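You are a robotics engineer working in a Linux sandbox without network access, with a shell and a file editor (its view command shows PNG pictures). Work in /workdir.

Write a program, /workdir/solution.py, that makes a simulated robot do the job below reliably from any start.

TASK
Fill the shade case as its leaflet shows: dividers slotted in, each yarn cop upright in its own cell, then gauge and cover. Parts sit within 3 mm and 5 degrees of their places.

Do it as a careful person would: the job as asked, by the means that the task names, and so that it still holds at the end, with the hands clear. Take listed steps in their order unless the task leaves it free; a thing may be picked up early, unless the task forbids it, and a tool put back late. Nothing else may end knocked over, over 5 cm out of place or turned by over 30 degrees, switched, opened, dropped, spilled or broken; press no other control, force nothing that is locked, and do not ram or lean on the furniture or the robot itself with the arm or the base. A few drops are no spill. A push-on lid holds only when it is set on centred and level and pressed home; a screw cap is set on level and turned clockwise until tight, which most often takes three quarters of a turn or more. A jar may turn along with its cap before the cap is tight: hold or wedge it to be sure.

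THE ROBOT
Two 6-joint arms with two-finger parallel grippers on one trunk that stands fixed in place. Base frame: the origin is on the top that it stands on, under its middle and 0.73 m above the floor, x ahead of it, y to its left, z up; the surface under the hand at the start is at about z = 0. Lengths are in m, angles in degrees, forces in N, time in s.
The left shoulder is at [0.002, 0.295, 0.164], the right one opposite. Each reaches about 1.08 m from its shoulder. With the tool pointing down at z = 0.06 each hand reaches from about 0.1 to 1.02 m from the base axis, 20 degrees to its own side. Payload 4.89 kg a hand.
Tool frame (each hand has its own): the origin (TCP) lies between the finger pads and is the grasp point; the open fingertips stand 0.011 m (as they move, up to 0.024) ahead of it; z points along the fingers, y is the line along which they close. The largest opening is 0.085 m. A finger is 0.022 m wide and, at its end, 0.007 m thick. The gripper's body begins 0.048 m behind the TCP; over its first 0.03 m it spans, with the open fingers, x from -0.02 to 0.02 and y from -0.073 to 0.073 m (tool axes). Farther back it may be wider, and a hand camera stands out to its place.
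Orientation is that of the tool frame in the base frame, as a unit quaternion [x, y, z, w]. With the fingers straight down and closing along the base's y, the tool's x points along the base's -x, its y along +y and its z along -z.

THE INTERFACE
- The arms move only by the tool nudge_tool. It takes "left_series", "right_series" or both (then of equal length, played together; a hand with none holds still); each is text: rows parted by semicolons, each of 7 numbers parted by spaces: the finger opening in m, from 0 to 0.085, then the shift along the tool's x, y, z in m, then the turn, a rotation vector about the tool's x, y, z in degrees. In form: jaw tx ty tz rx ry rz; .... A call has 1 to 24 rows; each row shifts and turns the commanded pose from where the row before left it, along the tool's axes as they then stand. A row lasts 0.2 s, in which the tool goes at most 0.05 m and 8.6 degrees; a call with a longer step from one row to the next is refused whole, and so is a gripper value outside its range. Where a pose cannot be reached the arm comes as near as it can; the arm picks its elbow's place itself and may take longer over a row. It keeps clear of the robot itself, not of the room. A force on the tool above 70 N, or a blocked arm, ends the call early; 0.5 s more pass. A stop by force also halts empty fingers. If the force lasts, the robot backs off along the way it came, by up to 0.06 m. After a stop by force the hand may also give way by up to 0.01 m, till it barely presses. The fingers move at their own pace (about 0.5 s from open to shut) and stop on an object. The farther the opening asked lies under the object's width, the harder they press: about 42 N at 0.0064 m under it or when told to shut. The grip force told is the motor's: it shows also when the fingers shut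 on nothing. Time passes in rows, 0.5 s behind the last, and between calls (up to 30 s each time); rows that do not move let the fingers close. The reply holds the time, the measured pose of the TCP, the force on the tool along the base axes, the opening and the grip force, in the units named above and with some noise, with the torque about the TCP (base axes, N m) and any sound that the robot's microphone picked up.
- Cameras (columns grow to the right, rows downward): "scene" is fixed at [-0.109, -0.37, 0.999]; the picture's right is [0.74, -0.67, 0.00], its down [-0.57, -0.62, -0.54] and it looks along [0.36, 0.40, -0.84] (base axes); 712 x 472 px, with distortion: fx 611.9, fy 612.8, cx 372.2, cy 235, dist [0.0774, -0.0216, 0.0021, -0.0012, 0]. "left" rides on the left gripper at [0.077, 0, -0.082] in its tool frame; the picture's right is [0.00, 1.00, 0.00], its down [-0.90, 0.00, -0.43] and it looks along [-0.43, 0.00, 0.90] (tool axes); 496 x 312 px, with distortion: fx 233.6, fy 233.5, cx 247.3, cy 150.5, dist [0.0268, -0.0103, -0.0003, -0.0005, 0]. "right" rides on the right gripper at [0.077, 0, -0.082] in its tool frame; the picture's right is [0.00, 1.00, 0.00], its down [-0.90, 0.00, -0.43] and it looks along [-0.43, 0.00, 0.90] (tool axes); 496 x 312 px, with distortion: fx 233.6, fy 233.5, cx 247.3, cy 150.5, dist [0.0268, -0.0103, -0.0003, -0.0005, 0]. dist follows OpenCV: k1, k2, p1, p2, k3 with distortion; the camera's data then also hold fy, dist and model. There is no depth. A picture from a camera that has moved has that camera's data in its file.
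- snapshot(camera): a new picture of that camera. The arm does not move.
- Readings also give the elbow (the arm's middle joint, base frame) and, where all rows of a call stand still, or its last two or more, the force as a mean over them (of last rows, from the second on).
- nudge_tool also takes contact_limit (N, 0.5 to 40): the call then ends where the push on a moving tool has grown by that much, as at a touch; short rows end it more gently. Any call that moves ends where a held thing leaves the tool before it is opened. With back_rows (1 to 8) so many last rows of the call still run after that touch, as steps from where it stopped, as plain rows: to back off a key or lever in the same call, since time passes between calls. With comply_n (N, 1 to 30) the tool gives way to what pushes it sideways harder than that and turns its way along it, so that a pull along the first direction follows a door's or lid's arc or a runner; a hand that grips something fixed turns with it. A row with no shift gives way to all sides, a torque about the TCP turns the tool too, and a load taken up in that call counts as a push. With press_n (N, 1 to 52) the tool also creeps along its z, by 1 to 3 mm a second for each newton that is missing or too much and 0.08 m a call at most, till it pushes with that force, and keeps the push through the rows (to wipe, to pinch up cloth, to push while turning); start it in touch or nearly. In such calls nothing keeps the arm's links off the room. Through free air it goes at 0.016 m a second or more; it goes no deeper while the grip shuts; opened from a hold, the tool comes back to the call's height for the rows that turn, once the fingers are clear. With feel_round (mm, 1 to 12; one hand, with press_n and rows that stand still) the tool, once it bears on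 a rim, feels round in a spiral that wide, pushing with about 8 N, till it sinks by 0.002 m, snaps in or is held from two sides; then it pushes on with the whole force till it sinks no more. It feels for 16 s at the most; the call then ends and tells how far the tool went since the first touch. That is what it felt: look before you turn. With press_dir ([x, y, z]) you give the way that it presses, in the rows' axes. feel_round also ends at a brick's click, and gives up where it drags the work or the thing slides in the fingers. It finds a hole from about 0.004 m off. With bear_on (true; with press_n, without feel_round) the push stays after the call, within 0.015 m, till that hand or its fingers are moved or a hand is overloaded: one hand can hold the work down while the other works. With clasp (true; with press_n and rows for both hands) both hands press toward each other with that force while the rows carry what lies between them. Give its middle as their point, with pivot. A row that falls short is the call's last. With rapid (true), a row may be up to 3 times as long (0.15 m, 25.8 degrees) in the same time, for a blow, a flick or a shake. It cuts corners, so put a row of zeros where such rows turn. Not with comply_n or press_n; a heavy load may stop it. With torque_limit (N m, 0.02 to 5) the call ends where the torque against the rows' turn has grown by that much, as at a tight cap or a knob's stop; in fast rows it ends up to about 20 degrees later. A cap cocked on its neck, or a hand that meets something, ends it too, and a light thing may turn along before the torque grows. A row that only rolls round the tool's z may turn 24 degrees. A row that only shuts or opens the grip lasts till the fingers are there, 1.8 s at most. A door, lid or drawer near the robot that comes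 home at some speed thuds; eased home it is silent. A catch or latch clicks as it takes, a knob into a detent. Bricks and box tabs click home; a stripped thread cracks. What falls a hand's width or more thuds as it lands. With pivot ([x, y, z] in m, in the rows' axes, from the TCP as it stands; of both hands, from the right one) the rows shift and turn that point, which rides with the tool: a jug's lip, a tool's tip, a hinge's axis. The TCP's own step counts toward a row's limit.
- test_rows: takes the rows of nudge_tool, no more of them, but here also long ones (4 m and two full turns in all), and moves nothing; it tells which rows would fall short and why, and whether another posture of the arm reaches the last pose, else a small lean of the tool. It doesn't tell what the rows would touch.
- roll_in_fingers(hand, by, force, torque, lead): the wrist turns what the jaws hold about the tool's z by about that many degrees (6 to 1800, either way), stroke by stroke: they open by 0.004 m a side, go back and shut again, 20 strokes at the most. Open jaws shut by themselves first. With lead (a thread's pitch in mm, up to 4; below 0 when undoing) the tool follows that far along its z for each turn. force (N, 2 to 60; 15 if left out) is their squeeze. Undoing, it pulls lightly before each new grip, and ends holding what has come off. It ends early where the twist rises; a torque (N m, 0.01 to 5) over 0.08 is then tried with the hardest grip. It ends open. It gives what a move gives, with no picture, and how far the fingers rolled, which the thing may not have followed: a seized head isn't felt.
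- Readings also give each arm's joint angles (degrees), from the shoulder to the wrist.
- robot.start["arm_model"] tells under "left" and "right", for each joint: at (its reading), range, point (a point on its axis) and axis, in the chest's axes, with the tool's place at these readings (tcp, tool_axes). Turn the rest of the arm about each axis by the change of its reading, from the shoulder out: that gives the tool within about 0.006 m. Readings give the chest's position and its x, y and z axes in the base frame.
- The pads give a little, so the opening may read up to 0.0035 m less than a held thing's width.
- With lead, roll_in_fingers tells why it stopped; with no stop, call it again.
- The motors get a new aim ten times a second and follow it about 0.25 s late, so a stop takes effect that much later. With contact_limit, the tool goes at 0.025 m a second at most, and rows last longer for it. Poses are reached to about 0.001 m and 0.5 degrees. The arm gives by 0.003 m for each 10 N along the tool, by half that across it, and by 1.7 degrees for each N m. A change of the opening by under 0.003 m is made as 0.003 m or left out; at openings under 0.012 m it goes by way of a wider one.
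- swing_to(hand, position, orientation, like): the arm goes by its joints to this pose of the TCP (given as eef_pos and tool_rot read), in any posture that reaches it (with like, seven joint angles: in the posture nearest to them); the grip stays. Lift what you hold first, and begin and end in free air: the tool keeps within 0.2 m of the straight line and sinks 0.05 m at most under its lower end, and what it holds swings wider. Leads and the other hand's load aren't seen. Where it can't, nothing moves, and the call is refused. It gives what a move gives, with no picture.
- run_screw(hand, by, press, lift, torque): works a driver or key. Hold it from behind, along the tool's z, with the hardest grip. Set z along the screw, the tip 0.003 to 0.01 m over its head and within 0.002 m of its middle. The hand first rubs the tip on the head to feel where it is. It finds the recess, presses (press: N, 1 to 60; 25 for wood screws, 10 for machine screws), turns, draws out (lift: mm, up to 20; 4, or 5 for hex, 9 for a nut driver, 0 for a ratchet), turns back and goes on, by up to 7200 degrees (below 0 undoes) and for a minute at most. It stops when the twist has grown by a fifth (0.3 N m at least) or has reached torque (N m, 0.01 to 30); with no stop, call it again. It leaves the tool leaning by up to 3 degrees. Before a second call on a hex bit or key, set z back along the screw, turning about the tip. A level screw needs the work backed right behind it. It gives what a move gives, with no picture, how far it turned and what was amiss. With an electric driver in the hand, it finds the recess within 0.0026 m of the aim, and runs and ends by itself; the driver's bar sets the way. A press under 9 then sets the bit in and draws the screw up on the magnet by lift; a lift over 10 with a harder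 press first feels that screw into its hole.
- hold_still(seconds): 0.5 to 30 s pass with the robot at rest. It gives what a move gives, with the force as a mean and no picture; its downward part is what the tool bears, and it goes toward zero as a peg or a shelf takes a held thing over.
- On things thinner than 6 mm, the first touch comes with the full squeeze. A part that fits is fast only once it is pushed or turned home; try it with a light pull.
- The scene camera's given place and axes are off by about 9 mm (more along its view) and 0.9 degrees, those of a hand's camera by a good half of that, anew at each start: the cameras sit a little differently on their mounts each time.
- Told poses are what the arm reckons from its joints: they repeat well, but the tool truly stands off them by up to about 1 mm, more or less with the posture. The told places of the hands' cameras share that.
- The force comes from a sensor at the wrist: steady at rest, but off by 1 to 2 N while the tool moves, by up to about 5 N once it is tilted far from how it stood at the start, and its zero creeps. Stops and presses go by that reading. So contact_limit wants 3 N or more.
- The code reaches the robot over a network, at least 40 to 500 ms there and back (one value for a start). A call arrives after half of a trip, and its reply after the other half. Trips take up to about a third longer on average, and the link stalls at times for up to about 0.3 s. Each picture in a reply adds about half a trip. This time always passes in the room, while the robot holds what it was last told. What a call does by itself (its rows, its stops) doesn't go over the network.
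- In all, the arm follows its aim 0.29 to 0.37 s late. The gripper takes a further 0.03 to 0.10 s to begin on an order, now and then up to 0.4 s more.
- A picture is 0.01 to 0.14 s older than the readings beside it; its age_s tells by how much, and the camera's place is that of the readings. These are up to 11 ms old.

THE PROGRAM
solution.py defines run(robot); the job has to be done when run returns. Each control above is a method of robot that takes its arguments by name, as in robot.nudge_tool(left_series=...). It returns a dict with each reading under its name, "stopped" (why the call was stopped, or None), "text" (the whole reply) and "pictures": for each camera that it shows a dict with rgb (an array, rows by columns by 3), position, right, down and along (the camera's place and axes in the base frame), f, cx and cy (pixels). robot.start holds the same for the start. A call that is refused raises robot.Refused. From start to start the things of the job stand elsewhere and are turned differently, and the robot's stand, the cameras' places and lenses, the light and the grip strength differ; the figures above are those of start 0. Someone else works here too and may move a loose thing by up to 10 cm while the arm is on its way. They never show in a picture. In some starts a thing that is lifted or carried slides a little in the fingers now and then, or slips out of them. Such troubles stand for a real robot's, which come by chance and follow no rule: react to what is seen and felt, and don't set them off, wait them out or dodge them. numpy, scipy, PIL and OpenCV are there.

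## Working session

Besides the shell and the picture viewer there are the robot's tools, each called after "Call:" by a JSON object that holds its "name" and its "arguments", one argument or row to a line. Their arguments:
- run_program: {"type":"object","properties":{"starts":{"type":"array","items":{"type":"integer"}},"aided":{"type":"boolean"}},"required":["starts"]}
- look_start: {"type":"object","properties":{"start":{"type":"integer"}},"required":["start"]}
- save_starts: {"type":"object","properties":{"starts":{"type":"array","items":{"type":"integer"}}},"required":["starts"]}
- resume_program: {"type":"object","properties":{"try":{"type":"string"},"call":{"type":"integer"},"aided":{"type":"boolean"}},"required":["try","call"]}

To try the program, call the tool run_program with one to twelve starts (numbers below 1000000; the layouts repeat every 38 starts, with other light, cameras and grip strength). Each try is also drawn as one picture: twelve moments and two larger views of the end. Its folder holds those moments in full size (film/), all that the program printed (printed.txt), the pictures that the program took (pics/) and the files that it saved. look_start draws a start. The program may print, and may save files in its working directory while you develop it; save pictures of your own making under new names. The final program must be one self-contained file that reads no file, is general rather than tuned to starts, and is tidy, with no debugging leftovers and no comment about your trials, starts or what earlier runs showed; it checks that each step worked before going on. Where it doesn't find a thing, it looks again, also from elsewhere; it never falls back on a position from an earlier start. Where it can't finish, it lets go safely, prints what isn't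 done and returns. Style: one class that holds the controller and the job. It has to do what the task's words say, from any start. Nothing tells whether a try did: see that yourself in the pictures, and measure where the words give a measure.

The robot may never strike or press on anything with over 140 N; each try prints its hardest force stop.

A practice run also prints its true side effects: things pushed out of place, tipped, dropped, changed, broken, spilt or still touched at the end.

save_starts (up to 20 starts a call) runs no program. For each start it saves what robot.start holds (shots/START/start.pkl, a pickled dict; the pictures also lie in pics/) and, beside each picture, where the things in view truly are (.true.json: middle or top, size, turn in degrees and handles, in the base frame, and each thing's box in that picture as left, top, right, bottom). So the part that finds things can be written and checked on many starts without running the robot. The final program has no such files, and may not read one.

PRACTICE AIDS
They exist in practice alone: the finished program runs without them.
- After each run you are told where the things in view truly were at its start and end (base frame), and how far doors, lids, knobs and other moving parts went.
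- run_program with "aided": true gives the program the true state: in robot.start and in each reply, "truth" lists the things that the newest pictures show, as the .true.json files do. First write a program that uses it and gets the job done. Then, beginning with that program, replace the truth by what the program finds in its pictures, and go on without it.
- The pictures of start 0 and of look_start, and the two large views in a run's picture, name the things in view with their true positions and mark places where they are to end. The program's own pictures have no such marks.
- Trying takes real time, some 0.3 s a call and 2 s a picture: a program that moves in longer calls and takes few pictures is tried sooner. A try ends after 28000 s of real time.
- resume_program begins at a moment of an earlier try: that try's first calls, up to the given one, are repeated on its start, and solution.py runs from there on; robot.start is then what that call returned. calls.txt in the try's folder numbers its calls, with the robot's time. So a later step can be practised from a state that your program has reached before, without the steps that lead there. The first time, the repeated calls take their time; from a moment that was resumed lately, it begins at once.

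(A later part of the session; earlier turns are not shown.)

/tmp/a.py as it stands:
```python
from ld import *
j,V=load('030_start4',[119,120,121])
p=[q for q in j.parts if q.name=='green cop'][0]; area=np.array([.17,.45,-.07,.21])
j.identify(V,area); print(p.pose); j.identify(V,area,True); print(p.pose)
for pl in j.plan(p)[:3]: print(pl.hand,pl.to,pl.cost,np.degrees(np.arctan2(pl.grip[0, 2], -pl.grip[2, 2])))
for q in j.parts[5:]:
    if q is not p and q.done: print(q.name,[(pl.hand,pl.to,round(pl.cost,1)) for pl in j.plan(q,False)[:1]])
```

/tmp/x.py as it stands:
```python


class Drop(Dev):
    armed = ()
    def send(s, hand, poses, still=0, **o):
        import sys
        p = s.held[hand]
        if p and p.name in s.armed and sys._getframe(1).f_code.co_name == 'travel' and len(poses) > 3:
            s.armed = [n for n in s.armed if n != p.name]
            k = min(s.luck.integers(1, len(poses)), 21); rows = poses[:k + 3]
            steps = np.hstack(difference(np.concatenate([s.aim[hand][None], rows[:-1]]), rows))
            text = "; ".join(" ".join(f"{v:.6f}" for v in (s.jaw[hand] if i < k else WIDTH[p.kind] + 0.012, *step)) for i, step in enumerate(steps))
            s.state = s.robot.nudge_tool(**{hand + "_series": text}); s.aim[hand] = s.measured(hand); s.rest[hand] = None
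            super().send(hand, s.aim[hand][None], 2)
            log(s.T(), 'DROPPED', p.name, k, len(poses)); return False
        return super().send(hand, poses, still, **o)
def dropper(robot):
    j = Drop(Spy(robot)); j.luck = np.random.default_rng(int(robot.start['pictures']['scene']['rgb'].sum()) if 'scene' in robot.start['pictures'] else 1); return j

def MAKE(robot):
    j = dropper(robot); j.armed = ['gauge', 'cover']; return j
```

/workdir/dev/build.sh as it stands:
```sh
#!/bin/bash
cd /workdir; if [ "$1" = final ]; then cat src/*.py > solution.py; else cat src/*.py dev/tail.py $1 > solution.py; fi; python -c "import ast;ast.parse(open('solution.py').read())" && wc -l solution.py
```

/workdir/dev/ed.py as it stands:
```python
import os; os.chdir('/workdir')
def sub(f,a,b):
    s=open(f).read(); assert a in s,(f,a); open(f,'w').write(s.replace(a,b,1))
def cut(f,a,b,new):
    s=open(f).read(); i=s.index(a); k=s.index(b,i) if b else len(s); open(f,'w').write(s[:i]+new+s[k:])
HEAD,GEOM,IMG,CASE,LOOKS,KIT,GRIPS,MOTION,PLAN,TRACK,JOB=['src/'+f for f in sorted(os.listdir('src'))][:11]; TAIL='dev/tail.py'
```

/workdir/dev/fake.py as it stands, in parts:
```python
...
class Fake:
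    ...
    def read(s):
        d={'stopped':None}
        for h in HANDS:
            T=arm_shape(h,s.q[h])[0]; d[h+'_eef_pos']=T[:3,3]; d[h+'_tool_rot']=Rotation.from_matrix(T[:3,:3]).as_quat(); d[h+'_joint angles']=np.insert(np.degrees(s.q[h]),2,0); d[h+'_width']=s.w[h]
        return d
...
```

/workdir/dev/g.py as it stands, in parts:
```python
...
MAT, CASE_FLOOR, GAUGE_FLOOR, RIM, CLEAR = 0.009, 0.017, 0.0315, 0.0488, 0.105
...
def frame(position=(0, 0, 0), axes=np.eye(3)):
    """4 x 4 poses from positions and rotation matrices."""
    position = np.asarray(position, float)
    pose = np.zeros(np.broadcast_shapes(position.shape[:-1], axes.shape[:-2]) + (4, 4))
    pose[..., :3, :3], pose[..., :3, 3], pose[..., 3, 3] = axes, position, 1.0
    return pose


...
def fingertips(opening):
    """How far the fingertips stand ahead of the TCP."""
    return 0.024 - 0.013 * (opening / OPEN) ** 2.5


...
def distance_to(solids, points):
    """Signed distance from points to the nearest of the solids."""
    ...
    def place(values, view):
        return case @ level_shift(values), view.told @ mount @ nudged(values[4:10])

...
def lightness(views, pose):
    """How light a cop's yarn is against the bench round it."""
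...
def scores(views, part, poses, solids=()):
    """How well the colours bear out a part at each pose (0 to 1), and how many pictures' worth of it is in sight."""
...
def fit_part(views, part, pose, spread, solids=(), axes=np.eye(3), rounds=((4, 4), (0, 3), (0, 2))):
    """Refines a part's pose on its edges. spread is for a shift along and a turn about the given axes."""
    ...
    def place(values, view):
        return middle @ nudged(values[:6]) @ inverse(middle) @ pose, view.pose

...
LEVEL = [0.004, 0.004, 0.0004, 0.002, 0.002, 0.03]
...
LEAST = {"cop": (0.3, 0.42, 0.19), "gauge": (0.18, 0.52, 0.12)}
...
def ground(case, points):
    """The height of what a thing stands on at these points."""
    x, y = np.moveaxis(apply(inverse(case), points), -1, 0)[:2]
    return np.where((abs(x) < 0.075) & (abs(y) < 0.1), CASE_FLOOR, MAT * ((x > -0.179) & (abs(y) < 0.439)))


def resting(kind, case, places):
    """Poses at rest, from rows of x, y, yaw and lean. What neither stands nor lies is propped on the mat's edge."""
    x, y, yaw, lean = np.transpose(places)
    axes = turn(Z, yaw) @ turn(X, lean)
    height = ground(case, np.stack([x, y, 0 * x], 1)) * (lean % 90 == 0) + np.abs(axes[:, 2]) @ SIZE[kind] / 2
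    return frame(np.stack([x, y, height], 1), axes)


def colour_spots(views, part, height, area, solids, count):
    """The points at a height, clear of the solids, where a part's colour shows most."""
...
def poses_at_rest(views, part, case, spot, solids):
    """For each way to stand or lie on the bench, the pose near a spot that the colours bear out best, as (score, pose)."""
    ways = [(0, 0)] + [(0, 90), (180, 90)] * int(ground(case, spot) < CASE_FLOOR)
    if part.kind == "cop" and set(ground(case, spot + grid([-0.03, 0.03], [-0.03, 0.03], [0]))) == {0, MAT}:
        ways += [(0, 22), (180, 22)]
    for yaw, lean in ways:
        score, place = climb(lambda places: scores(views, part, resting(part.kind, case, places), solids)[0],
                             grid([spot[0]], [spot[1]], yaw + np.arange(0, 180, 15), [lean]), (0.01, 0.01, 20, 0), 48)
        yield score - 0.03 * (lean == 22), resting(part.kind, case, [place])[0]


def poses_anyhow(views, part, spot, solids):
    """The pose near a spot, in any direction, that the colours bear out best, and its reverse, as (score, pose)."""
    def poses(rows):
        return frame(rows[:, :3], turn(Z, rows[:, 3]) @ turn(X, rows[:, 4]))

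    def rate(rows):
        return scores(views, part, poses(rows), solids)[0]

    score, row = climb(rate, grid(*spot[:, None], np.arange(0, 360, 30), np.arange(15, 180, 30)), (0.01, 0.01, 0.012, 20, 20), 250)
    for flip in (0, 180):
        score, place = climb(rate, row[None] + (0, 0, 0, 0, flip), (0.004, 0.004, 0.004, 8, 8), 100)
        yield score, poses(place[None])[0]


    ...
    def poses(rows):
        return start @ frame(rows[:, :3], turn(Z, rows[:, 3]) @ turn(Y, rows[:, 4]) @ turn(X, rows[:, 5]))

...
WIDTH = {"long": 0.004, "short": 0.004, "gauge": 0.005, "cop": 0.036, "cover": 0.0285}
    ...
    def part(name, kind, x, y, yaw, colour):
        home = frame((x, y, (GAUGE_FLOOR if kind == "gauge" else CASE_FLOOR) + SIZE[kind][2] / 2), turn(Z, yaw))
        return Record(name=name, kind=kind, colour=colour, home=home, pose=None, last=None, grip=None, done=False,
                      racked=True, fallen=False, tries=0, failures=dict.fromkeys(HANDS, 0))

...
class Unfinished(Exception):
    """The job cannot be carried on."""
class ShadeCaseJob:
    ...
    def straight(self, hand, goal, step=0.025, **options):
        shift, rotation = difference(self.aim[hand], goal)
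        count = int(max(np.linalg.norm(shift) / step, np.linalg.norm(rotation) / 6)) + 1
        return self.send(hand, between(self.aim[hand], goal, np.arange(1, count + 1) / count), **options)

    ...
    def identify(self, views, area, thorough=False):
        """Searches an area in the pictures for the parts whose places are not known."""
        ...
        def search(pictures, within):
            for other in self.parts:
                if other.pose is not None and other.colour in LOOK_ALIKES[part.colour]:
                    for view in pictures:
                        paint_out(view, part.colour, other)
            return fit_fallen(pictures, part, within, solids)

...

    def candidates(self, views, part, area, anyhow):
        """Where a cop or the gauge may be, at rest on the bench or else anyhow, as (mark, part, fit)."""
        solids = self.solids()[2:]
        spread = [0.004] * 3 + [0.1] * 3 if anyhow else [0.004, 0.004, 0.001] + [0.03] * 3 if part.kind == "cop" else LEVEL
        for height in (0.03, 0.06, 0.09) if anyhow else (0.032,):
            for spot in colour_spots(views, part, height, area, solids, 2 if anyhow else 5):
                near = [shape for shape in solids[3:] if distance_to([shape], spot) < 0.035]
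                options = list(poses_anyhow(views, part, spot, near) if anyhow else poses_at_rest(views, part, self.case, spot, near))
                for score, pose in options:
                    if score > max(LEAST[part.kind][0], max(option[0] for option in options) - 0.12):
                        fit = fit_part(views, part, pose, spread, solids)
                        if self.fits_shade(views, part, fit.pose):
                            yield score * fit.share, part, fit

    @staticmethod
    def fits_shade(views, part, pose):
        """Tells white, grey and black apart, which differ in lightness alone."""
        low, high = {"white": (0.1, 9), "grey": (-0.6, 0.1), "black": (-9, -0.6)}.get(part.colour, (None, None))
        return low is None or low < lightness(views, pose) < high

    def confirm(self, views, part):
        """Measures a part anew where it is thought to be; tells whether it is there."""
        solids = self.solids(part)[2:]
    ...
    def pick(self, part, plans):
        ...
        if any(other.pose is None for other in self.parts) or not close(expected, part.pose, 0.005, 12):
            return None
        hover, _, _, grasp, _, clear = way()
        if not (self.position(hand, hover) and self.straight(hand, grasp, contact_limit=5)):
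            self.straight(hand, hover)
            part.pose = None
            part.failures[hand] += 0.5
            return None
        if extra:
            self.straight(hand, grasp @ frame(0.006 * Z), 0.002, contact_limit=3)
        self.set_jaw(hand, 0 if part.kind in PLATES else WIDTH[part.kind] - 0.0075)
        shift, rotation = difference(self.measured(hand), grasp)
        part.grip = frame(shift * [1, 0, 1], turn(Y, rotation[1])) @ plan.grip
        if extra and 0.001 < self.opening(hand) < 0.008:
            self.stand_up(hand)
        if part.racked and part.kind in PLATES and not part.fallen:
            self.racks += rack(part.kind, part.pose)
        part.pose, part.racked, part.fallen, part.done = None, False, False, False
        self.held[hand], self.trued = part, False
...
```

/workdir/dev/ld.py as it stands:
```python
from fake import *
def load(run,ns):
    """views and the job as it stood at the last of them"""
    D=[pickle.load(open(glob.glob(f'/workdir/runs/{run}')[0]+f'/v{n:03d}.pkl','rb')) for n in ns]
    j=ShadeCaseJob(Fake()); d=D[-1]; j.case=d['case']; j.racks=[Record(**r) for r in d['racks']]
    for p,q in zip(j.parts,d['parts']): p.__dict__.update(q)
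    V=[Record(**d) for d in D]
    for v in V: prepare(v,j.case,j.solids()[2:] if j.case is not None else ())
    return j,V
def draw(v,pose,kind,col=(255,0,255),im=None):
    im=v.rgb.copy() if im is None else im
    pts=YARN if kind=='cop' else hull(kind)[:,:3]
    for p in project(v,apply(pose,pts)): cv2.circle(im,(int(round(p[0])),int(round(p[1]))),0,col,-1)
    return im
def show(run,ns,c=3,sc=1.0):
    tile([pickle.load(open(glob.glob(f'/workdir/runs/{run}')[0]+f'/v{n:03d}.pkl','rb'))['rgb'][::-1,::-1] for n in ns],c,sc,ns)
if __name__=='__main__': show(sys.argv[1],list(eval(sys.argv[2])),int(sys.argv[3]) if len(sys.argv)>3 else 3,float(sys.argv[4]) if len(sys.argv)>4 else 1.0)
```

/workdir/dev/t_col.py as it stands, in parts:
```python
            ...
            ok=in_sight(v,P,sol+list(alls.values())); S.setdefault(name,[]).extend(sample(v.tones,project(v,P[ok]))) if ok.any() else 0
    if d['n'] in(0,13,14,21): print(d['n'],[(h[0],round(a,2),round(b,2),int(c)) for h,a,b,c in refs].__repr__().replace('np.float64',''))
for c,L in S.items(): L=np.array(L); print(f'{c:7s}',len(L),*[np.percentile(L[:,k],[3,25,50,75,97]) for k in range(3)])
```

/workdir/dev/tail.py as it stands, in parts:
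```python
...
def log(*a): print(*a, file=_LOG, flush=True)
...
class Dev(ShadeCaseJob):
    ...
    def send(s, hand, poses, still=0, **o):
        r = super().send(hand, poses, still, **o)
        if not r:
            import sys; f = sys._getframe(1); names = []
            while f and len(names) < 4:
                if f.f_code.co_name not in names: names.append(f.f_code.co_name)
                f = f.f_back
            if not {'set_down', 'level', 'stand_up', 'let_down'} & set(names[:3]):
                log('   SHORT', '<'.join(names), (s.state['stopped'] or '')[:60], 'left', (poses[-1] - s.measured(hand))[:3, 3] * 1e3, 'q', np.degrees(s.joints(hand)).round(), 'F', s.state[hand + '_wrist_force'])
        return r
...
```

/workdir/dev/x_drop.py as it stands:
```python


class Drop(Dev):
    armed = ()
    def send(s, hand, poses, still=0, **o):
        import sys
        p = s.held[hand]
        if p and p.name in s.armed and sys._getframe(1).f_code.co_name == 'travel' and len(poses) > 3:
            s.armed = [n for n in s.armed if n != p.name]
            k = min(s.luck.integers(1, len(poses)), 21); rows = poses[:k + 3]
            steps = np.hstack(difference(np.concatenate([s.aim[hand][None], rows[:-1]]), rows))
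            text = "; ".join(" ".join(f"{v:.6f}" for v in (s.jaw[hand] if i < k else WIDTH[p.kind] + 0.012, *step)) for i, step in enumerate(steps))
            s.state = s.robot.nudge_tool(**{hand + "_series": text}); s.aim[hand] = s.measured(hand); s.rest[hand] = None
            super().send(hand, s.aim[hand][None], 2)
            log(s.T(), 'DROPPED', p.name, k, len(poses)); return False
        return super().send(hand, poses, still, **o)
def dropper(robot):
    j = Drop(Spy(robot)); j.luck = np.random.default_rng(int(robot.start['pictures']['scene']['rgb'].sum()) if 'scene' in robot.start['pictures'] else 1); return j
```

```bash
cd /workdir/dev; cat > /tmp/e.py <<'EOF'
from ed import *
cut(TRACK,'    def candidates','    @staticmethod','''    def candidates(self, views, part, area, anyhow):
        """Where a cop or the gauge may be, as (mark, part, fit): at rest on the bench, or anyhow if asked or in the case."""
        solids = self.solids()[2:]
        for height in (0.03, 0.06, 0.09) if anyhow else (0.032,):
            for spot in colour_spots(views, part, height, area, solids, 2 if anyhow else 5):
                near = [shape for shape in solids[3:] if distance_to([shape], spot) < 0.035]
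                options = [] if anyhow else list(poses_at_rest(views, part, self.case, spot, near))
                if anyhow or (part.kind == "cop" and ground(self.case, spot) == CASE_FLOOR):
                    options += poses_anyhow(views, part, spot, near)
                for score, pose, spread in options:
                    if score > max(LEAST[part.kind][0], max(option[0] for option in options) - 0.12):
                        fit = fit_part(views, part, pose, spread, solids)
                        if self.fits_shade(views, part, fit.pose):
                            yield score * fit.share, part, fit

''')
sub(KIT,'''the pose near a spot that the colours bear out best, as (score, pose)."""
''','''the pose near a spot that the colours bear out best: (score, pose, spread)."""
    spread = [0.004, 0.004, 0.001] + [0.03] * 3 if part.kind == "cop" else LEVEL
''')
sub(KIT,"resting(part.kind, case, [place])[0]\n","resting(part.kind, case, [place])[0], spread\n")
sub(KIT,"and its reverse, as (score, pose).","and its reverse: (score, pose, spread).")
sub(KIT,"yield score, poses(place[None])[0]","yield score, poses(place[None])[0], [0.004] * 3 + [0.1] * 3")
EOF
./pd /tmp/e.py; ./build.sh;  sed -i '/for q in j.parts\[5/,$d' /tmp/a.py; ./pd /tmp/a.py; cat > /tmp/a2.py <<'EOF'
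from ld import *
# upright cops in a full case: each is forgotten and searched for
for R,ns in (('030_start32',[114,115,116]),('030_start39',[131,132,133])):
    j,V=load(R,ns)
    for p in j.parts[5:17]:
        if p.pose is None: p.pose=j.case@p.home; p.done=True
    out=[]
    for p in j.parts[5:17]:
        was=p.pose; p.pose=None; p.done=False; j.identify(V,np.repeat(j.case[:2,3],2)+[-.14,.14,-.14,.14])
        out.append(p.colour+(' None' if p.pose is None else f' {np.linalg.norm((p.pose-was)[:3,3])*1e3:.0f}mm/{np.degrees(np.arccos(min(1,p.pose[2,2]))):.0f}')); p.pose=was; p.done=True
    print(R,*out)
EOF
./pd /tmp/a2.py
```

```text
2122 solution.py
None
[[ 0.1  1.   0.3  0.3]
 [-1.   0.   0.1  0.1]
 [ 0.1 -0.3  0.9  0.1]
 [ 0.   0.   0.   1. ]]
right home 2.3132751675052834 0.0
right home 2.4846986466615233 0.0
right home 2.864298401205443 -12.0
030_start32 red 1mm/0 pink 2mm/0 orange 1mm/0 yellow 2mm/0 green 1mm/0 teal 1mm/0 blue 1mm/0 purple 1mm/0 white 1mm/0 grey 3mm/0 brown None black None
030_start39 red 1mm/0 pink 3mm/0 orange 1mm/0 yellow 6mm/0 green 1mm/0 teal 0mm/0 blue 0mm/0 purple 3mm/0 white 4mm/8 grey 2mm/0 brown None black None
```

```bash
cd /workdir/dev; cat > /tmp/a.py <<'EOF'
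import glob,re,numpy as np
seen=set()
for f in sorted(glob.glob('/workdir/runs/0[123]*/log.txt')):
    L=open(f).read().split('\n'); case=None; n=0
    for i,l in enumerate(L):
        m=re.search(r'\] case \[\s*([-\d.]+)\s+([-\d.]+)',l)
        if m: case=np.array([float(m.group(1)),float(m.group(2))])
        m=re.search(r'LOST (.*?) w([\d.]+) at \[\s*([-\d.]+)\s+([-\d.]+)\s+([-\d.]+)',l)
        if m and case is not None and not any('DROPPED' in x for x in L[i-3:i]) and '028_start24' not in f:
            p=np.array([float(x) for x in m.groups()[2:]]); key=(f.split('start')[1],m.group(1))
            if key in seen: continue
            seen.add(key)
            how=[re.search(r'SHORT (\S+)',x).group(1) for x in L[i-3:i] if 'SHORT' in x]
            print(f.split('/')[3],m.group(1),np.r_[p[:2]-case,p[2]].round(),how[-1:] )
EOF
./pd /tmp/a.py
```

```text
017_start19 white cop [ 60.   8. 211.] []
017_start2 yellow cop [161. -78. 118.] []
017_start9 blue cop [  64. -330.  139.] []
017_start9 brown cop [ -19. -390.  103.] []
022_start11 red cop [159.  89. 108.] ['straight<pick<install<run']
022_start13 red cop [140. -67. 177.] ['travel<go<carry<put']
022_start15 back long divider [ -2. 156. 144.] ['travel<go<carry<put']
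022_start17 cover [115. 275.  63.] []
022_start3 purple cop [-102. -206.  150.] ['travel<go<carry<put']
026_start19 cover [114. 275. 158.] ['send<straight<pick<run']
027_start38 front long divider [-129.  280.   89.] ['straight<pick<install<run']
027_start38 black cop [ 150. -482.   99.] ['straight<pick<install<run']
027_start39 front long divider [-29. 152. 132.] ['travel<go<carry<put']
027_start39 yellow cop [  83. -297.  168.] ['travel<go<carry<put']
027_start39 purple cop [160. -92. 122.] ['straight<pick<install<run']
027_start39 gauge [-25. 300.  92.] ['straight<pick<install<run']
027_start41 black cop [-136. -483.   18.] []
027_start43 green cop [-234. -185.  123.] ['straight<pick<install<run']
027_start55 red cop [ -29. -206.  171.] ['travel<go<carry<put']
028_start2 back long divider [ 64. -83. 289.] ['send<travel<go<hand_over']
030_start13 purple cop [ 20. 211.  27.] []
030_start13 black cop [  77. -369.  100.] ['send<straight<pick<advance']
030_start4 yellow cop [ 170. -289.   44.] []
```

```bash
cd /workdir/dev; cat > /tmp/a2.py <<'EOF'
from ld import *
for R,ns in (('030_start32',[114,115,116]),('030_start39',[131,132,133]),('030_start4',[119,120,121]),('030_start29',[104,105,106])):
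    j,V=load(R,ns)
    for p in j.parts[5:17]:
        if p.pose is None: p.pose=j.case@p.home; p.done=True
    for p in j.parts[15:17]:
        was=p.pose; p.pose=None; p.done=False; area=np.repeat(j.case[:2,3],2)+[-.14,.14,-.14,.14]; sol=j.solids()[2:]
        sp=[[f'{np.linalg.norm((s-was[:3,3])[:2])*1e3:.0f}' for s in colour_spots(V,p,h,area,sol,3)] for h in (.032,.06)]
        f=fit_part(V,p,was,[0.004]*3+[0.1]*3,sol); near=[s for s in sol[3:] if distance_to([s],was[:3,3])<.035]
        print(R,p.colour,sp,f'score{scores(V,p,was[None],near)[0][0]:.2f} sh{f.share:.2f} light{lightness(V,was):.2f}',[(round(m,2),round(f.share,2),round(1e3*np.linalg.norm((f.pose-was)[:3,3]))) for a in (False,True) for m,_,f in j.candidates(V,p,area,a)].__repr__().replace('np.float64',''))
        p.pose=was; p.done=True
EOF
./pd /tmp/a2.py
```

```text
030_start32 brown [['7', '147', '76'], ['2', '117', '73']] score0.23 sh0.60 light-0.11 [((0.0), 0.0, 50), ((0.0), 0.0, 49), ((0.0), 0.0, 50), ((0.26), (0.38), 48), ((0.29), (0.62), 147), ((0.26), (0.64), 145), ((0.22), (0.42), 20), ((0.2), (0.41), 17), ((0.11), (0.28), 130), ((0.13), (0.35), 130), ((0.2), (0.41), 35)]
030_start32 black [['11'], ['4', '81']] score0.53 sh0.55 light-0.27 []
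030_start39 brown [['3', '193', '156'], ['2', '149', '88']] score0.23 sh0.57 light-0.27 [((0.0), 0.0, 54), ((0.0), 0.0, 54), ((0.15), (0.44), 142), ((0.0), 0.0, 56), ((0.0), 0.0, 56), ((0.2), (0.35), 22), ((0.16), (0.35), 15), ((0.1), (0.21), 141), ((0.24), (0.61), 139), ((0.23), (0.44), 26), ((0.13), (0.24), 152)]
030_start39 black [['12'], ['6', '85', '123']] score0.53 sh0.51 light-0.48 []
030_start4 brown [['13', '100', '131'], ['2', '135', '120']] score0.18 sh0.60 light0.43 [((0.0), 0.0, 47), ((0.0), 0.0, 46), ((0.25), (0.46), 32), ((0.26), (0.46), 40), ((0.0), 0.0, 93), ((0.29), (0.56), 10), ((0.28), (0.69), 4), ((0.15), (0.44), 145), ((0.2), (0.41), 29), ((0.11), (0.28), 164)]
030_start4 black [['12', '47'], ['11']] score0.25 sh0.70 light-0.23 [((0.0), 0.0, 33)]
030_start29 brown [['4', '148', '153'], ['2', '143', '109']] score0.23 sh0.58 light-0.22 [((0.3), (0.45), 41), ((0.32), (0.5), 45), ((0.28), (0.41), 45), ((0.0), 0.0, 47), ((0.0), 0.0, 152), ((0.19), (0.35), 26), ((0.16), (0.35), 15), ((0.04), (0.08), 151), ((0.13), (0.28), 34), ((0.09), (0.17), 155)]
030_start29 black [['10', '50'], ['4', '125']] score0.55 sh0.57 light-0.42 []
```

```bash
cd /workdir/dev; cat > /tmp/e.py <<'EOF'
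from ed import *
sub(TRACK,'''                if anyhow or (part.kind == "cop" and ground(self.case, spot) == CASE_FLOOR):
''','''                in_case = part.kind == "cop" and not part.racked and ground(self.case, spot) == CASE_FLOOR
                if anyhow or in_case:
''')
sub(TRACK,"if self.fits_shade(views, part, fit.pose):","if in_case or self.fits_shade(views, part, fit.pose):")
sub(TRACK,"which differ in lightness alone.","which differ in lightness alone, on the bench.")
EOF
./pd /tmp/e.py; ./build.sh; ./pd /tmp/a2.py | grep black | cut -c1-260; cat t_id.py; (python t_id.py 0 > /tmp/id0.txt 2>&1 &  python t_id.py 1 > /tmp/id1.txt 2>&1; wait); cat /tmp/id0.txt /tmp/id1.txt | cut -c1-160
```

```text
2123 solution.py
030_start32 black [['11'], ['4', '81']] score0.53 sh0.55 light-0.27 [((0.3), (0.56), 1), ((0.15), (0.26), 18), ((0.18), (0.38), 20), ((0.2), (0.34), 16), ((0.2), (0.42), 23), ((0.2), (0.32), 9), ((0.31), (0.54), 2), ((0.18), (0.44), 99), ((0.2), (0.32), 27), (
030_start39 black [['12'], ['6', '85', '123']] score0.53 sh0.51 light-0.48 [((0.28), (0.53), 1), ((0.17), (0.29), 33), ((0.16), (0.34), 35), ((0.17), (0.31), 20), ((0.22), (0.43), 20), ((0.24), (0.38), 15), ((0.28), (0.51), 2), ((0.17), (0.42), 102), ((0.19), 
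030_start4 black [['12', '47'], ['11']] score0.25 sh0.70 light-0.23 [((0.2), (0.42), 6), ((0.0), 0.0, 33), ((0.29), (0.61), 14), ((0.1), (0.17), 22)]
030_start29 black [['10', '50'], ['4', '125']] score0.55 sh0.57 light-0.42 [((0.31), (0.56), 1), ((0.12), (0.21), 30), ((0.15), (0.27), 28), ((0.0), 0.0, 48), ((0.0), 0.0, 52), ((0.12), (0.19), 15), ((0.29), (0.52), 1), ((0.14), (0.36), 104), ((0.15), (0.39), 
from fake import *
D=ready(); t0=time.time(); S={}
for d in D[int(sys.argv[1])::2]:
    j=ShadeCaseJob(Fake()); j.case=d['case']
    V=[v for v in d['views'] if v.tag in('find','cop','kit')]
    for v in V: prepare(v,j.case,j.solids()[2:])
    j.identify(V,np.repeat(j.case[:2,3],2)+BENCH); out=[]
    for p in j.parts:
        if p.pose is None: out.append(p.name+' MISSING'); continue
        if p.kind=='cop':
            t=d['T'].get(p.colour); e=np.linalg.norm(p.pose[:3,3]-t['centre'])*1e3 if t else 0
            if e>3: out.append(f'{p.colour} ERR {e:.0f}')
    S[d['n']]=(j.case,[p.pose for p in j.parts])
    if out: print(d['n'],out,flush=True)
pickle.dump(S,open(f'/tmp/id{sys.argv[1]}.pkl','wb')); print(time.time()-t0)
12 ['red ERR 3']
14 ['front long divider MISSING', 'brown ERR 3']
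107.67404675483704
113.67066669464111
```

```bash
cd /workdir/dev; cat > /tmp/e.py <<'EOF'
from ed import *
sub(JOB,'''        if extra:
            self.straight(hand, grasp @ frame(0.006 * Z), 0.002, contact_limit=3)
''','''        if extra and not self.straight(hand, grasp @ frame(0.006 * Z), 0.002, contact_limit=3):
            advance = fingertips(WIDTH[part.kind] + extra) - fingertips(self.jaw[hand])
            self.straight(hand, self.aim[hand] @ frame((0.001 - advance) * Z), still=2)
''')
sub(TAIL,"if not {'set_down', 'level', 'stand_up', 'let_down'} & set(names[:3]):","if not {'set_down', 'level', 'stand_up', 'let_down'} & set(names[:3]) and not (o.get('contact_limit') == 3 and 'pick' in names[:3]):")
EOF
./pd /tmp/e.py; cat > x_div.py <<'EOF'

def MAKE(robot):
    j = dropper(robot)
    j.armed = [j.luck.choice(['back long divider', 'front long divider']), j.luck.choice(['left short divider', 'middle short divider', 'right short divider'])]
    adv = j.advance
    def advance(part):
        if part.kind == 'cop': raise Unfinished('test over')
        adv(part)
    j.advance = advance
    return j
EOF
cat x_drop.py x_div.py > /tmp/x.py; ./build.sh /tmp/x.py
```

```text
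2152 solution.py
```

Call:
{"name": "run_program", "arguments": {
  "starts": [0,32,5,9,12,21,26,30],
  "aided": true
}}

```text
start 0: the program ran to its end; ended at 774 s after 402 calls; force stops 0; side effects: none; picture: runs/031_start0/film.png
truly, at the start (base frame, m): long divider middle [0.225, 0.37, 0.026], turned -90.0 degrees; long divider middle [0.275, 0.37, 0.026], turned -90.0 degrees; short divider middle [0.42, -0.07, 0.026], turned 0.0 degrees; short divider middle [0.42, -0.11, 0.026], turned 0.0 degrees; short divider middle [0.42, -0.15, 0.026], turned 0.0 degrees; red yarn cop middle [0.402, -0.405, 0.018], turned -1.0 degrees; pink yarn cop middle [0.202, -0.013, 0.044], turned 88.0 degrees; orange yarn cop middle [0.491, -0.263, 0.044], turned -149.0 degrees; yellow yarn cop middle [0.434, -0.221, 0.044], turned -90.0 degrees; green yarn cop middle [0.28, -0.339, 0.044], turned 48.0 degrees; teal yarn cop middle [0.375, -0.276, 0.044], turned -100.0 degrees; blue yarn cop middle [0.296, -0.084, 0.044], turned 159.0 degrees; purple yarn cop middle [0.229, -0.272, 0.044], turned 177.0 degrees; white yarn cop middle [0.524, 0.003, 0.044], turned 31.0 degrees; grey yarn cop middle [0.298, -0.157, 0.044], turned -118.0 degrees; brown yarn cop middle [0.498, -0.203, 0.044], turned -12.0 degrees
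truly, at the end (base frame, m): long divider middle [0.331, 0.09, 0.032], turned -90.0 degrees; long divider middle [0.381, 0.089, 0.032], turned -90.0 degrees; short divider middle [0.356, 0.09, 0.032], turned 0.0 degrees; short divider middle [0.356, 0.039, 0.032], turned 0.0 degrees; short divider middle [0.356, 0.14, 0.032], turned 0.0 degrees; red yarn cop middle [0.402, -0.405, 0.018], turned -1.0 degrees; pink yarn cop middle [0.202, -0.013, 0.044], turned 88.0 degrees; orange yarn cop middle [0.491, -0.263, 0.044], turned -149.0 degrees; yellow yarn cop middle [0.434, -0.221, 0.044], turned -90.0 degrees; green yarn cop middle [0.28, -0.339, 0.044], turned 48.0 degrees; teal yarn cop middle [0.375, -0.276, 0.044], turned -100.0 degrees; blue yarn cop middle [0.296, -0.084, 0.044], turned 159.0 degrees; purple yarn cop middle [0.229, -0.272, 0.044], turned 177.0 degrees; white yarn cop middle [0.524, 0.003, 0.044], turned 31.0 degrees; grey yarn cop middle [0.298, -0.157, 0.044], turned -118.0 degrees; brown yarn cop middle [0.498, -0.203, 0.044], turned -12.0 degrees
Stopped: test over.
Not done: red cop, pink cop, orange cop, yellow cop, green cop, teal cop, blue cop, purple cop, white cop, grey cop, brown cop, black cop, gauge, cover.

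start 32: the program ran to its end; ended at 802 s after 377 calls; force stops 0; side effects: none; picture: runs/031_start32/film.png
truly, at the start (base frame, m): long divider middle [0.225, 0.32, 0.026], turned -90.0 degrees; long divider middle [0.275, 0.32, 0.026], turned -90.0 degrees; short divider middle [0.42, -0.12, 0.026], turned 0.0 degrees; short divider middle [0.42, -0.16, 0.026], turned 0.0 degrees; short divider middle [0.42, -0.2, 0.026], turned 0.0 degrees; red yarn cop middle [0.379, -0.36, 0.044], turned -46.0 degrees; pink yarn cop middle [0.5, -0.07, 0.044], turned 116.0 degrees; orange yarn cop middle [0.497, -0.341, 0.044], turned 17.0 degrees; yellow yarn cop middle [0.239, -0.283, 0.044], turned -165.0 degrees; green yarn cop middle [0.128, -0.317, 0.018], turned -89.0 degrees; teal yarn cop middle [0.492, -0.245, 0.044], turned 5.0 degrees; blue yarn cop middle [0.2, 0.004, 0.044], turned -170.0 degrees; purple yarn cop middle [0.125, -0.1, 0.018], turned 92.0 degrees; white yarn cop middle [0.238, -0.362, 0.044], turned -22.0 degrees; grey yarn cop middle [0.35, -0.251, 0.044], turned -94.0 degrees; brown yarn cop middle [0.126, -0.228, 0.018], turned 93.0 degrees
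truly, at the end (base frame, m): long divider middle [0.329, 0.04, 0.032], turned -90.0 degrees; long divider middle [0.379, 0.04, 0.032], turned -90.0 degrees; short divider middle [0.354, 0.04, 0.032], turned 0.0 degrees; short divider middle [0.354, -0.01, 0.032], turned 0.0 degrees; short divider middle [0.354, 0.09, 0.032], turned 0.0 degrees; red yarn cop middle [0.379, -0.36, 0.044], turned -46.0 degrees; pink yarn cop middle [0.5, -0.07, 0.044], turned 116.0 degrees; orange yarn cop middle [0.497, -0.341, 0.044], turned 17.0 degrees; yellow yarn cop middle [0.239, -0.283, 0.044], turned -165.0 degrees; green yarn cop middle [0.128, -0.317, 0.018], turned -89.0 degrees; teal yarn cop middle [0.492, -0.245, 0.044], turned 5.0 degrees; blue yarn cop middle [0.2, 0.004, 0.044], turned -170.0 degrees; purple yarn cop middle [0.125, -0.1, 0.018], turned 92.0 degrees; white yarn cop middle [0.238, -0.362, 0.044], turned -22.0 degrees; grey yarn cop middle [0.35, -0.251, 0.044], turned -94.0 degrees; brown yarn cop middle [0.126, -0.228, 0.018], turned 93.0 degrees
Stopped: test over.
Not done: red cop, pink cop, orange cop, yellow cop, green cop, teal cop, blue cop, purple cop, white cop, grey cop, brown cop, black cop, gauge, cover.

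start 5: the program ran to its end; ended at 745 s after 380 calls; force stops 0; side effects: none; picture: runs/031_start5/film.png
truly, at the start (base frame, m): long divider middle [0.176, 0.27, 0.026], turned -90.0 degrees; long divider middle [0.226, 0.27, 0.026], turned -90.0 degrees; short divider middle [0.371, -0.17, 0.026], turned 0.0 degrees; short divider middle [0.371, -0.21, 0.026], turned 0.0 degrees; short divider middle [0.371, -0.25, 0.026], turned 0.0 degrees; red yarn cop middle [0.422, -0.495, 0.018], turned -2.0 degrees; pink yarn cop middle [0.142, 0.032, 0.044], turned 47.0 degrees; orange yarn cop middle [0.249, -0.253, 0.044], turned -90.0 degrees; yellow yarn cop middle [0.464, -0.101, 0.044], turned 157.0 degrees; green yarn cop middle [0.075, -0.195, 0.018], turned 93.0 degrees; teal yarn cop middle [0.173, -0.395, 0.044], turned 32.0 degrees; blue yarn cop middle [0.168, -0.032, 0.044], turned 177.0 degrees; purple yarn cop middle [0.479, -0.287, 0.044], turned 104.0 degrees; white yarn cop middle [0.376, -0.408, 0.044], turned -104.0 degrees; grey yarn cop middle [0.193, -0.207, 0.044], turned -52.0 degrees; brown yarn cop middle [0.163, -0.126, 0.044], turned 89.0 degrees
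truly, at the end (base frame, m): long divider middle [0.281, -0.01, 0.032], turned -90.0 degrees; long divider middle [0.331, -0.01, 0.032], turned -90.0 degrees; short divider middle [0.305, 0.04, 0.032], turned 0.0 degrees; short divider middle [0.305, -0.01, 0.032], turned 0.0 degrees; short divider middle [0.305, -0.06, 0.032], turned 0.0 degrees; red yarn cop middle [0.422, -0.495, 0.018], turned -2.0 degrees; pink yarn cop middle [0.142, 0.032, 0.044], turned 47.0 degrees; orange yarn cop middle [0.249, -0.253, 0.044], turned -90.0 degrees; yellow yarn cop middle [0.464, -0.101, 0.044], turned 157.0 degrees; green yarn cop middle [0.075, -0.195, 0.018], turned 93.0 degrees; teal yarn cop middle [0.173, -0.395, 0.044], turned 32.0 degrees; blue yarn cop middle [0.168, -0.032, 0.044], turned 177.0 degrees; purple yarn cop middle [0.479, -0.287, 0.044], turned 104.0 degrees; white yarn cop middle [0.376, -0.408, 0.044], turned -104.0 degrees; grey yarn cop middle [0.193, -0.207, 0.044], turned -52.0 degrees; brown yarn cop middle [0.163, -0.126, 0.044], turned 89.0 degrees
Stopped: test over.
Not done: red cop, pink cop, orange cop, yellow cop, green cop, teal cop, blue cop, purple cop, white cop, grey cop, brown cop, black cop, gauge, cover.

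start 9: the program ran to its end; ended at 918 s after 415 calls; force stops 0; side effects: none; picture: runs/031_start9/film.png
truly, at the start (base frame, m): long divider middle [0.225, 0.32, 0.026], turned -90.0 degrees; long divider middle [0.275, 0.32, 0.026], turned -90.0 degrees; short divider middle [0.42, -0.12, 0.026], turned 0.0 degrees; short divider middle [0.42, -0.16, 0.026], turned 0.0 degrees; short divider middle [0.42, -0.2, 0.026], turned 0.0 degrees; red yarn cop middle [0.214, -0.199, 0.044], turned -171.0 degrees; pink yarn cop middle [0.131, 0.024, 0.018], turned 92.0 degrees; orange yarn cop middle [0.288, -0.106, 0.044], turned -2.0 degrees; yellow yarn cop middle [0.4, -0.444, 0.018], turned 1.0 degrees; green yarn cop middle [0.47, -0.276, 0.044], turned 0.0 degrees; teal yarn cop middle [0.409, -0.28, 0.044], turned 24.0 degrees; blue yarn cop middle [0.128, -0.067, 0.018], turned 94.0 degrees; purple yarn cop middle [0.525, -0.375, 0.044], turned 66.0 degrees; white yarn cop middle [0.434, -0.339, 0.044], turned -90.0 degrees; grey yarn cop middle [0.52, -0.076, 0.044], turned 28.0 degrees; brown yarn cop middle [0.337, -0.35, 0.044], turned -78.0 degrees
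truly, at the end (base frame, m): long divider middle [0.331, 0.039, 0.032], turned -90.0 degrees; long divider middle [0.381, 0.04, 0.032], turned -90.0 degrees; short divider middle [0.356, -0.01, 0.032], turned 0.0 degrees; short divider middle [0.355, 0.089, 0.032], turned 0.0 degrees; short divider middle [0.356, 0.04, 0.032], turned 0.0 degrees; red yarn cop middle [0.214, -0.199, 0.044], turned -171.0 degrees; pink yarn cop middle [0.131, 0.024, 0.018], turned 92.0 degrees; orange yarn cop middle [0.288, -0.106, 0.044], turned -2.0 degrees; yellow yarn cop middle [0.4, -0.444, 0.018], turned 1.0 degrees; green yarn cop middle [0.47, -0.276, 0.044], turned 0.0 degrees; teal yarn cop middle [0.409, -0.28, 0.044], turned 24.0 degrees; purple yarn cop middle [0.525, -0.375, 0.044], turned 66.0 degrees; white yarn cop middle [0.434, -0.339, 0.044], turned -90.0 degrees; grey yarn cop middle [0.52, -0.076, 0.044], turned 28.0 degrees; brown yarn cop middle [0.337, -0.35, 0.044], turned -78.0 degrees; black yarn cop middle [0.248, -0.286, 0.044], turned 77.0 degrees
Stopped: test over.
Not done: red cop, pink cop, orange cop, yellow cop, green cop, teal cop, blue cop, purple cop, white cop, grey cop, brown cop, black cop, gauge, cover.

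start 12: the program ran to its end; ended at 936 s after 465 calls; force stops 0; side effects: none; picture: runs/031_start12/film.png
truly, at the start (base frame, m): long divider middle [0.225, 0.32, 0.026], turned -90.0 degrees; long divider middle [0.275, 0.32, 0.026], turned -90.0 degrees; short divider middle [0.42, -0.12, 0.026], turned 0.0 degrees; short divider middle [0.42, -0.16, 0.026], turned 0.0 degrees; short divider middle [0.42, -0.2, 0.026], turned 0.0 degrees; red yarn cop middle [0.535, -0.237, 0.044], turned -168.0 degrees; orange yarn cop middle [0.488, -0.022, 0.044], turned -122.0 degrees; yellow yarn cop middle [0.304, -0.139, 0.044], turned 150.0 degrees; green yarn cop middle [0.519, -0.346, 0.044], turned -73.0 degrees; teal yarn cop middle [0.424, -0.277, 0.044], turned 26.0 degrees; blue yarn cop middle [0.21, -0.276, 0.044], turned -93.0 degrees; purple yarn cop middle [0.298, -0.271, 0.044], turned -90.0 degrees; white yarn cop middle [0.216, -0.449, 0.018], turned -176.0 degrees; grey yarn cop middle [0.422, -0.449, 0.018], turned -1.0 degrees; brown yarn cop middle [0.366, -0.389, 0.044], turned 170.0 degrees; brass wraps gauge middle [0.33, 0.34, 0.032], turned -90.0 degrees
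truly, at the end (base frame, m): long divider middle [0.331, 0.039, 0.032], turned -90.0 degrees; long divider middle [0.381, 0.039, 0.032], turned -90.0 degrees; short divider middle [0.356, 0.039, 0.032], turned 0.0 degrees; short divider middle [0.355, 0.089, 0.032], turned 0.0 degrees; short divider middle [0.356, -0.011, 0.032], turned 0.0 degrees; red yarn cop middle [0.535, -0.237, 0.044], turned -168.0 degrees; pink yarn cop middle [0.23, -0.135, 0.044], turned -90.0 degrees; orange yarn cop middle [0.488, -0.022, 0.044], turned -122.0 degrees; yellow yarn cop middle [0.304, -0.139, 0.044], turned 150.0 degrees; green yarn cop middle [0.519, -0.346, 0.044], turned -73.0 degrees; teal yarn cop middle [0.424, -0.277, 0.044], turned 26.0 degrees; blue yarn cop middle [0.21, -0.276, 0.044], turned -93.0 degrees; purple yarn cop middle [0.298, -0.271, 0.044], turned -90.0 degrees; white yarn cop middle [0.216, -0.449, 0.018], turned -176.0 degrees; grey yarn cop middle [0.422, -0.449, 0.018], turned -1.0 degrees; brown yarn cop middle [0.366, -0.389, 0.044], turned 170.0 degrees
Stopped: test over.
Not done: red cop, pink cop, orange cop, yellow cop, green cop, teal cop, blue cop, purple cop, white cop, grey cop, brown cop, black cop, gauge, cover.

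start 21: the program ran to its end; ended at 941 s after 387 calls; force stops 0; side effects: none; picture: runs/031_start21/film.png
truly, at the start (base frame, m): long divider middle [0.225, 0.32, 0.026], turned -90.0 degrees; long divider middle [0.275, 0.32, 0.026], turned -90.0 degrees; short divider middle [0.42, -0.12, 0.026], turned 0.0 degrees; short divider middle [0.42, -0.16, 0.026], turned 0.0 degrees; short divider middle [0.42, -0.2, 0.026], turned 0.0 degrees; red yarn cop middle [0.127, -0.224, 0.018], turned 88.0 degrees; pink yarn cop middle [0.219, -0.151, 0.044], turned 92.0 degrees; orange yarn cop middle [0.136, -0.098, 0.018], turned -88.0 degrees; yellow yarn cop middle [0.522, -0.326, 0.044], turned -169.0 degrees; green yarn cop middle [0.205, -0.373, 0.044], turned 163.0 degrees; teal yarn cop middle [0.554, -0.208, 0.044], turned -93.0 degrees; blue yarn cop middle [0.216, -0.298, 0.044], turned -75.0 degrees; purple yarn cop middle [0.419, -0.245, 0.044], turned 119.0 degrees; white yarn cop middle [0.278, -0.165, 0.044], turned 82.0 degrees; grey yarn cop middle [0.519, -0.016, 0.044], turned -143.0 degrees; brown yarn cop middle [0.478, -0.446, 0.018], turned 3.0 degrees
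truly, at the end (base frame, m): long divider middle [0.381, 0.039, 0.032], turned -90.0 degrees; long divider middle [0.331, 0.039, 0.032], turned -90.0 degrees; short divider middle [0.356, 0.089, 0.032], turned 0.0 degrees; short divider middle [0.356, 0.039, 0.032], turned 0.0 degrees; short divider middle [0.356, -0.01, 0.032], turned 0.0 degrees; red yarn cop middle [0.127, -0.224, 0.018], turned 88.0 degrees; pink yarn cop middle [0.219, -0.151, 0.044], turned 92.0 degrees; orange yarn cop middle [0.136, -0.098, 0.018], turned -88.0 degrees; yellow yarn cop middle [0.522, -0.326, 0.044], turned -169.0 degrees; green yarn cop middle [0.205, -0.373, 0.044], turned 163.0 degrees; teal yarn cop middle [0.554, -0.208, 0.044], turned -93.0 degrees; blue yarn cop middle [0.216, -0.298, 0.044], turned -75.0 degrees; purple yarn cop middle [0.419, -0.245, 0.044], turned 119.0 degrees; white yarn cop middle [0.278, -0.165, 0.044], turned 82.0 degrees; grey yarn cop middle [0.519, -0.016, 0.044], turned -143.0 degrees; brown yarn cop middle [0.478, -0.446, 0.018], turned 3.0 degrees
Stopped: test over.
Not done: red cop, pink cop, orange cop, yellow cop, green cop, teal cop, blue cop, purple cop, white cop, grey cop, brown cop, black cop, gauge, cover.

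start 26: the program ran to its end; ended at 839 s after 378 calls; force stops 0; side effects: none; picture: runs/031_start26/film.png
truly, at the start (base frame, m): long divider middle [0.225, 0.32, 0.026], turned -90.0 degrees; long divider middle [0.275, 0.32, 0.026], turned -90.0 degrees; short divider middle [0.42, -0.12, 0.026], turned 0.0 degrees; short divider middle [0.42, -0.16, 0.026], turned 0.0 degrees; short divider middle [0.42, -0.2, 0.026], turned 0.0 degrees; red yarn cop middle [0.318, -0.289, 0.044], turned -144.0 degrees; pink yarn cop middle [0.209, 0.078, 0.044], turned 151.0 degrees; yellow yarn cop middle [0.414, -0.243, 0.044], turned 79.0 degrees; green yarn cop middle [0.235, -0.203, 0.044], turned 145.0 degrees; teal yarn cop middle [0.203, 0.003, 0.044], turned -171.0 degrees; purple yarn cop middle [0.253, -0.269, 0.044], turned 167.0 degrees; white yarn cop middle [0.358, -0.449, 0.018], turned 177.0 degrees; grey yarn cop middle [0.514, 0.097, 0.044], turned 156.0 degrees; brown yarn cop middle [0.52, -0.345, 0.044], turned 104.0 degrees; black yarn cop middle [0.251, -0.127, 0.044], turned 80.0 degrees; brass wraps gauge middle [0.33, 0.34, 0.032], turned -90.0 degrees
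truly, at the end (base frame, m): long divider middle [0.329, 0.041, 0.032], turned -90.0 degrees; long divider middle [0.379, 0.04, 0.032], turned -90.0 degrees; short divider middle [0.354, 0.09, 0.032], turned 0.0 degrees; short divider middle [0.354, 0.04, 0.032], turned 0.0 degrees; short divider middle [0.354, -0.009, 0.032], turned 0.0 degrees; red yarn cop middle [0.318, -0.289, 0.044], turned -144.0 degrees; pink yarn cop middle [0.209, 0.078, 0.044], turned 151.0 degrees; orange yarn cop middle [0.135, -0.296, 0.018], turned -90.0 degrees; yellow yarn cop middle [0.414, -0.243, 0.044], turned 79.0 degrees; green yarn cop middle [0.235, -0.203, 0.044], turned 145.0 degrees; teal yarn cop middle [0.203, 0.003, 0.044], turned -171.0 degrees; blue yarn cop middle [0.217, -0.444, 0.018], turned -179.0 degrees; purple yarn cop middle [0.253, -0.269, 0.044], turned 167.0 degrees; white yarn cop middle [0.358, -0.449, 0.018], turned 177.0 degrees; grey yarn cop middle [0.514, 0.097, 0.044], turned 156.0 degrees; brown yarn cop middle [0.52, -0.345, 0.044], turned 104.0 degrees
Stopped: test over.
Not done: red cop, pink cop, orange cop, yellow cop, green cop, teal cop, blue cop, purple cop, white cop, grey cop, brown cop, black cop, gauge, cover.

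start 30: the program ran to its end; ended at 742 s after 385 calls; force stops 0; side effects: none; picture: runs/031_start30/film.png
truly, at the start (base frame, m): long divider middle [0.225, 0.37, 0.026], turned -90.0 degrees; long divider middle [0.275, 0.37, 0.026], turned -90.0 degrees; short divider middle [0.42, -0.07, 0.026], turned 0.0 degrees; short divider middle [0.42, -0.11, 0.026], turned 0.0 degrees; short divider middle [0.42, -0.15, 0.026], turned 0.0 degrees; red yarn cop middle [0.436, -0.23, 0.044], turned -55.0 degrees; pink yarn cop middle [0.51, 0.039, 0.044], turned -7.0 degrees; orange yarn cop middle [0.362, -0.204, 0.044], turned -155.0 degrees; yellow yarn cop middle [0.505, -0.39, 0.018], turned 178.0 degrees; green yarn cop middle [0.254, -0.329, 0.044], turned -35.0 degrees; teal yarn cop middle [0.551, -0.196, 0.044], turned -2.0 degrees; blue yarn cop middle [0.134, 0.091, 0.018], turned 92.0 degrees; white yarn cop middle [0.443, -0.322, 0.044], turned -156.0 degrees; brown yarn cop middle [0.374, -0.39, 0.018], turned 1.0 degrees; brass wraps gauge middle [0.33, 0.39, 0.032], turned -90.0 degrees; clear case cover middle [0.474, 0.456, 0.062], turned -107.0 degrees
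truly, at the end (base frame, m): long divider middle [0.329, 0.09, 0.032], turned -90.0 degrees; long divider middle [0.379, 0.09, 0.032], turned -90.0 degrees; short divider middle [0.354, 0.091, 0.032], turned 0.0 degrees; short divider middle [0.354, 0.04, 0.032], turned 0.0 degrees; short divider middle [0.354, 0.14, 0.032], turned 0.0 degrees; red yarn cop middle [0.436, -0.23, 0.044], turned -55.0 degrees; pink yarn cop middle [0.51, 0.039, 0.044], turned -7.0 degrees; orange yarn cop middle [0.362, -0.204, 0.044], turned -155.0 degrees; yellow yarn cop middle [0.505, -0.39, 0.018], turned 178.0 degrees; green yarn cop middle [0.254, -0.329, 0.044], turned -35.0 degrees; teal yarn cop middle [0.551, -0.196, 0.044], turned -2.0 degrees; blue yarn cop middle [0.134, 0.091, 0.018], turned 92.0 degrees; purple yarn cop middle [0.127, -0.13, 0.018], turned 90.0 degrees; white yarn cop middle [0.443, -0.322, 0.044], turned -156.0 degrees; grey yarn cop middle [0.27, -0.084, 0.044], turned -157.0 degrees; brown yarn cop middle [0.374, -0.39, 0.018], turned 1.0 degrees
Stopped: test over.
Not done: red cop, pink cop, orange cop, yellow cop, green cop, teal cop, blue cop, purple cop, white cop, grey cop, brown cop, black cop, gauge, cover.
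```

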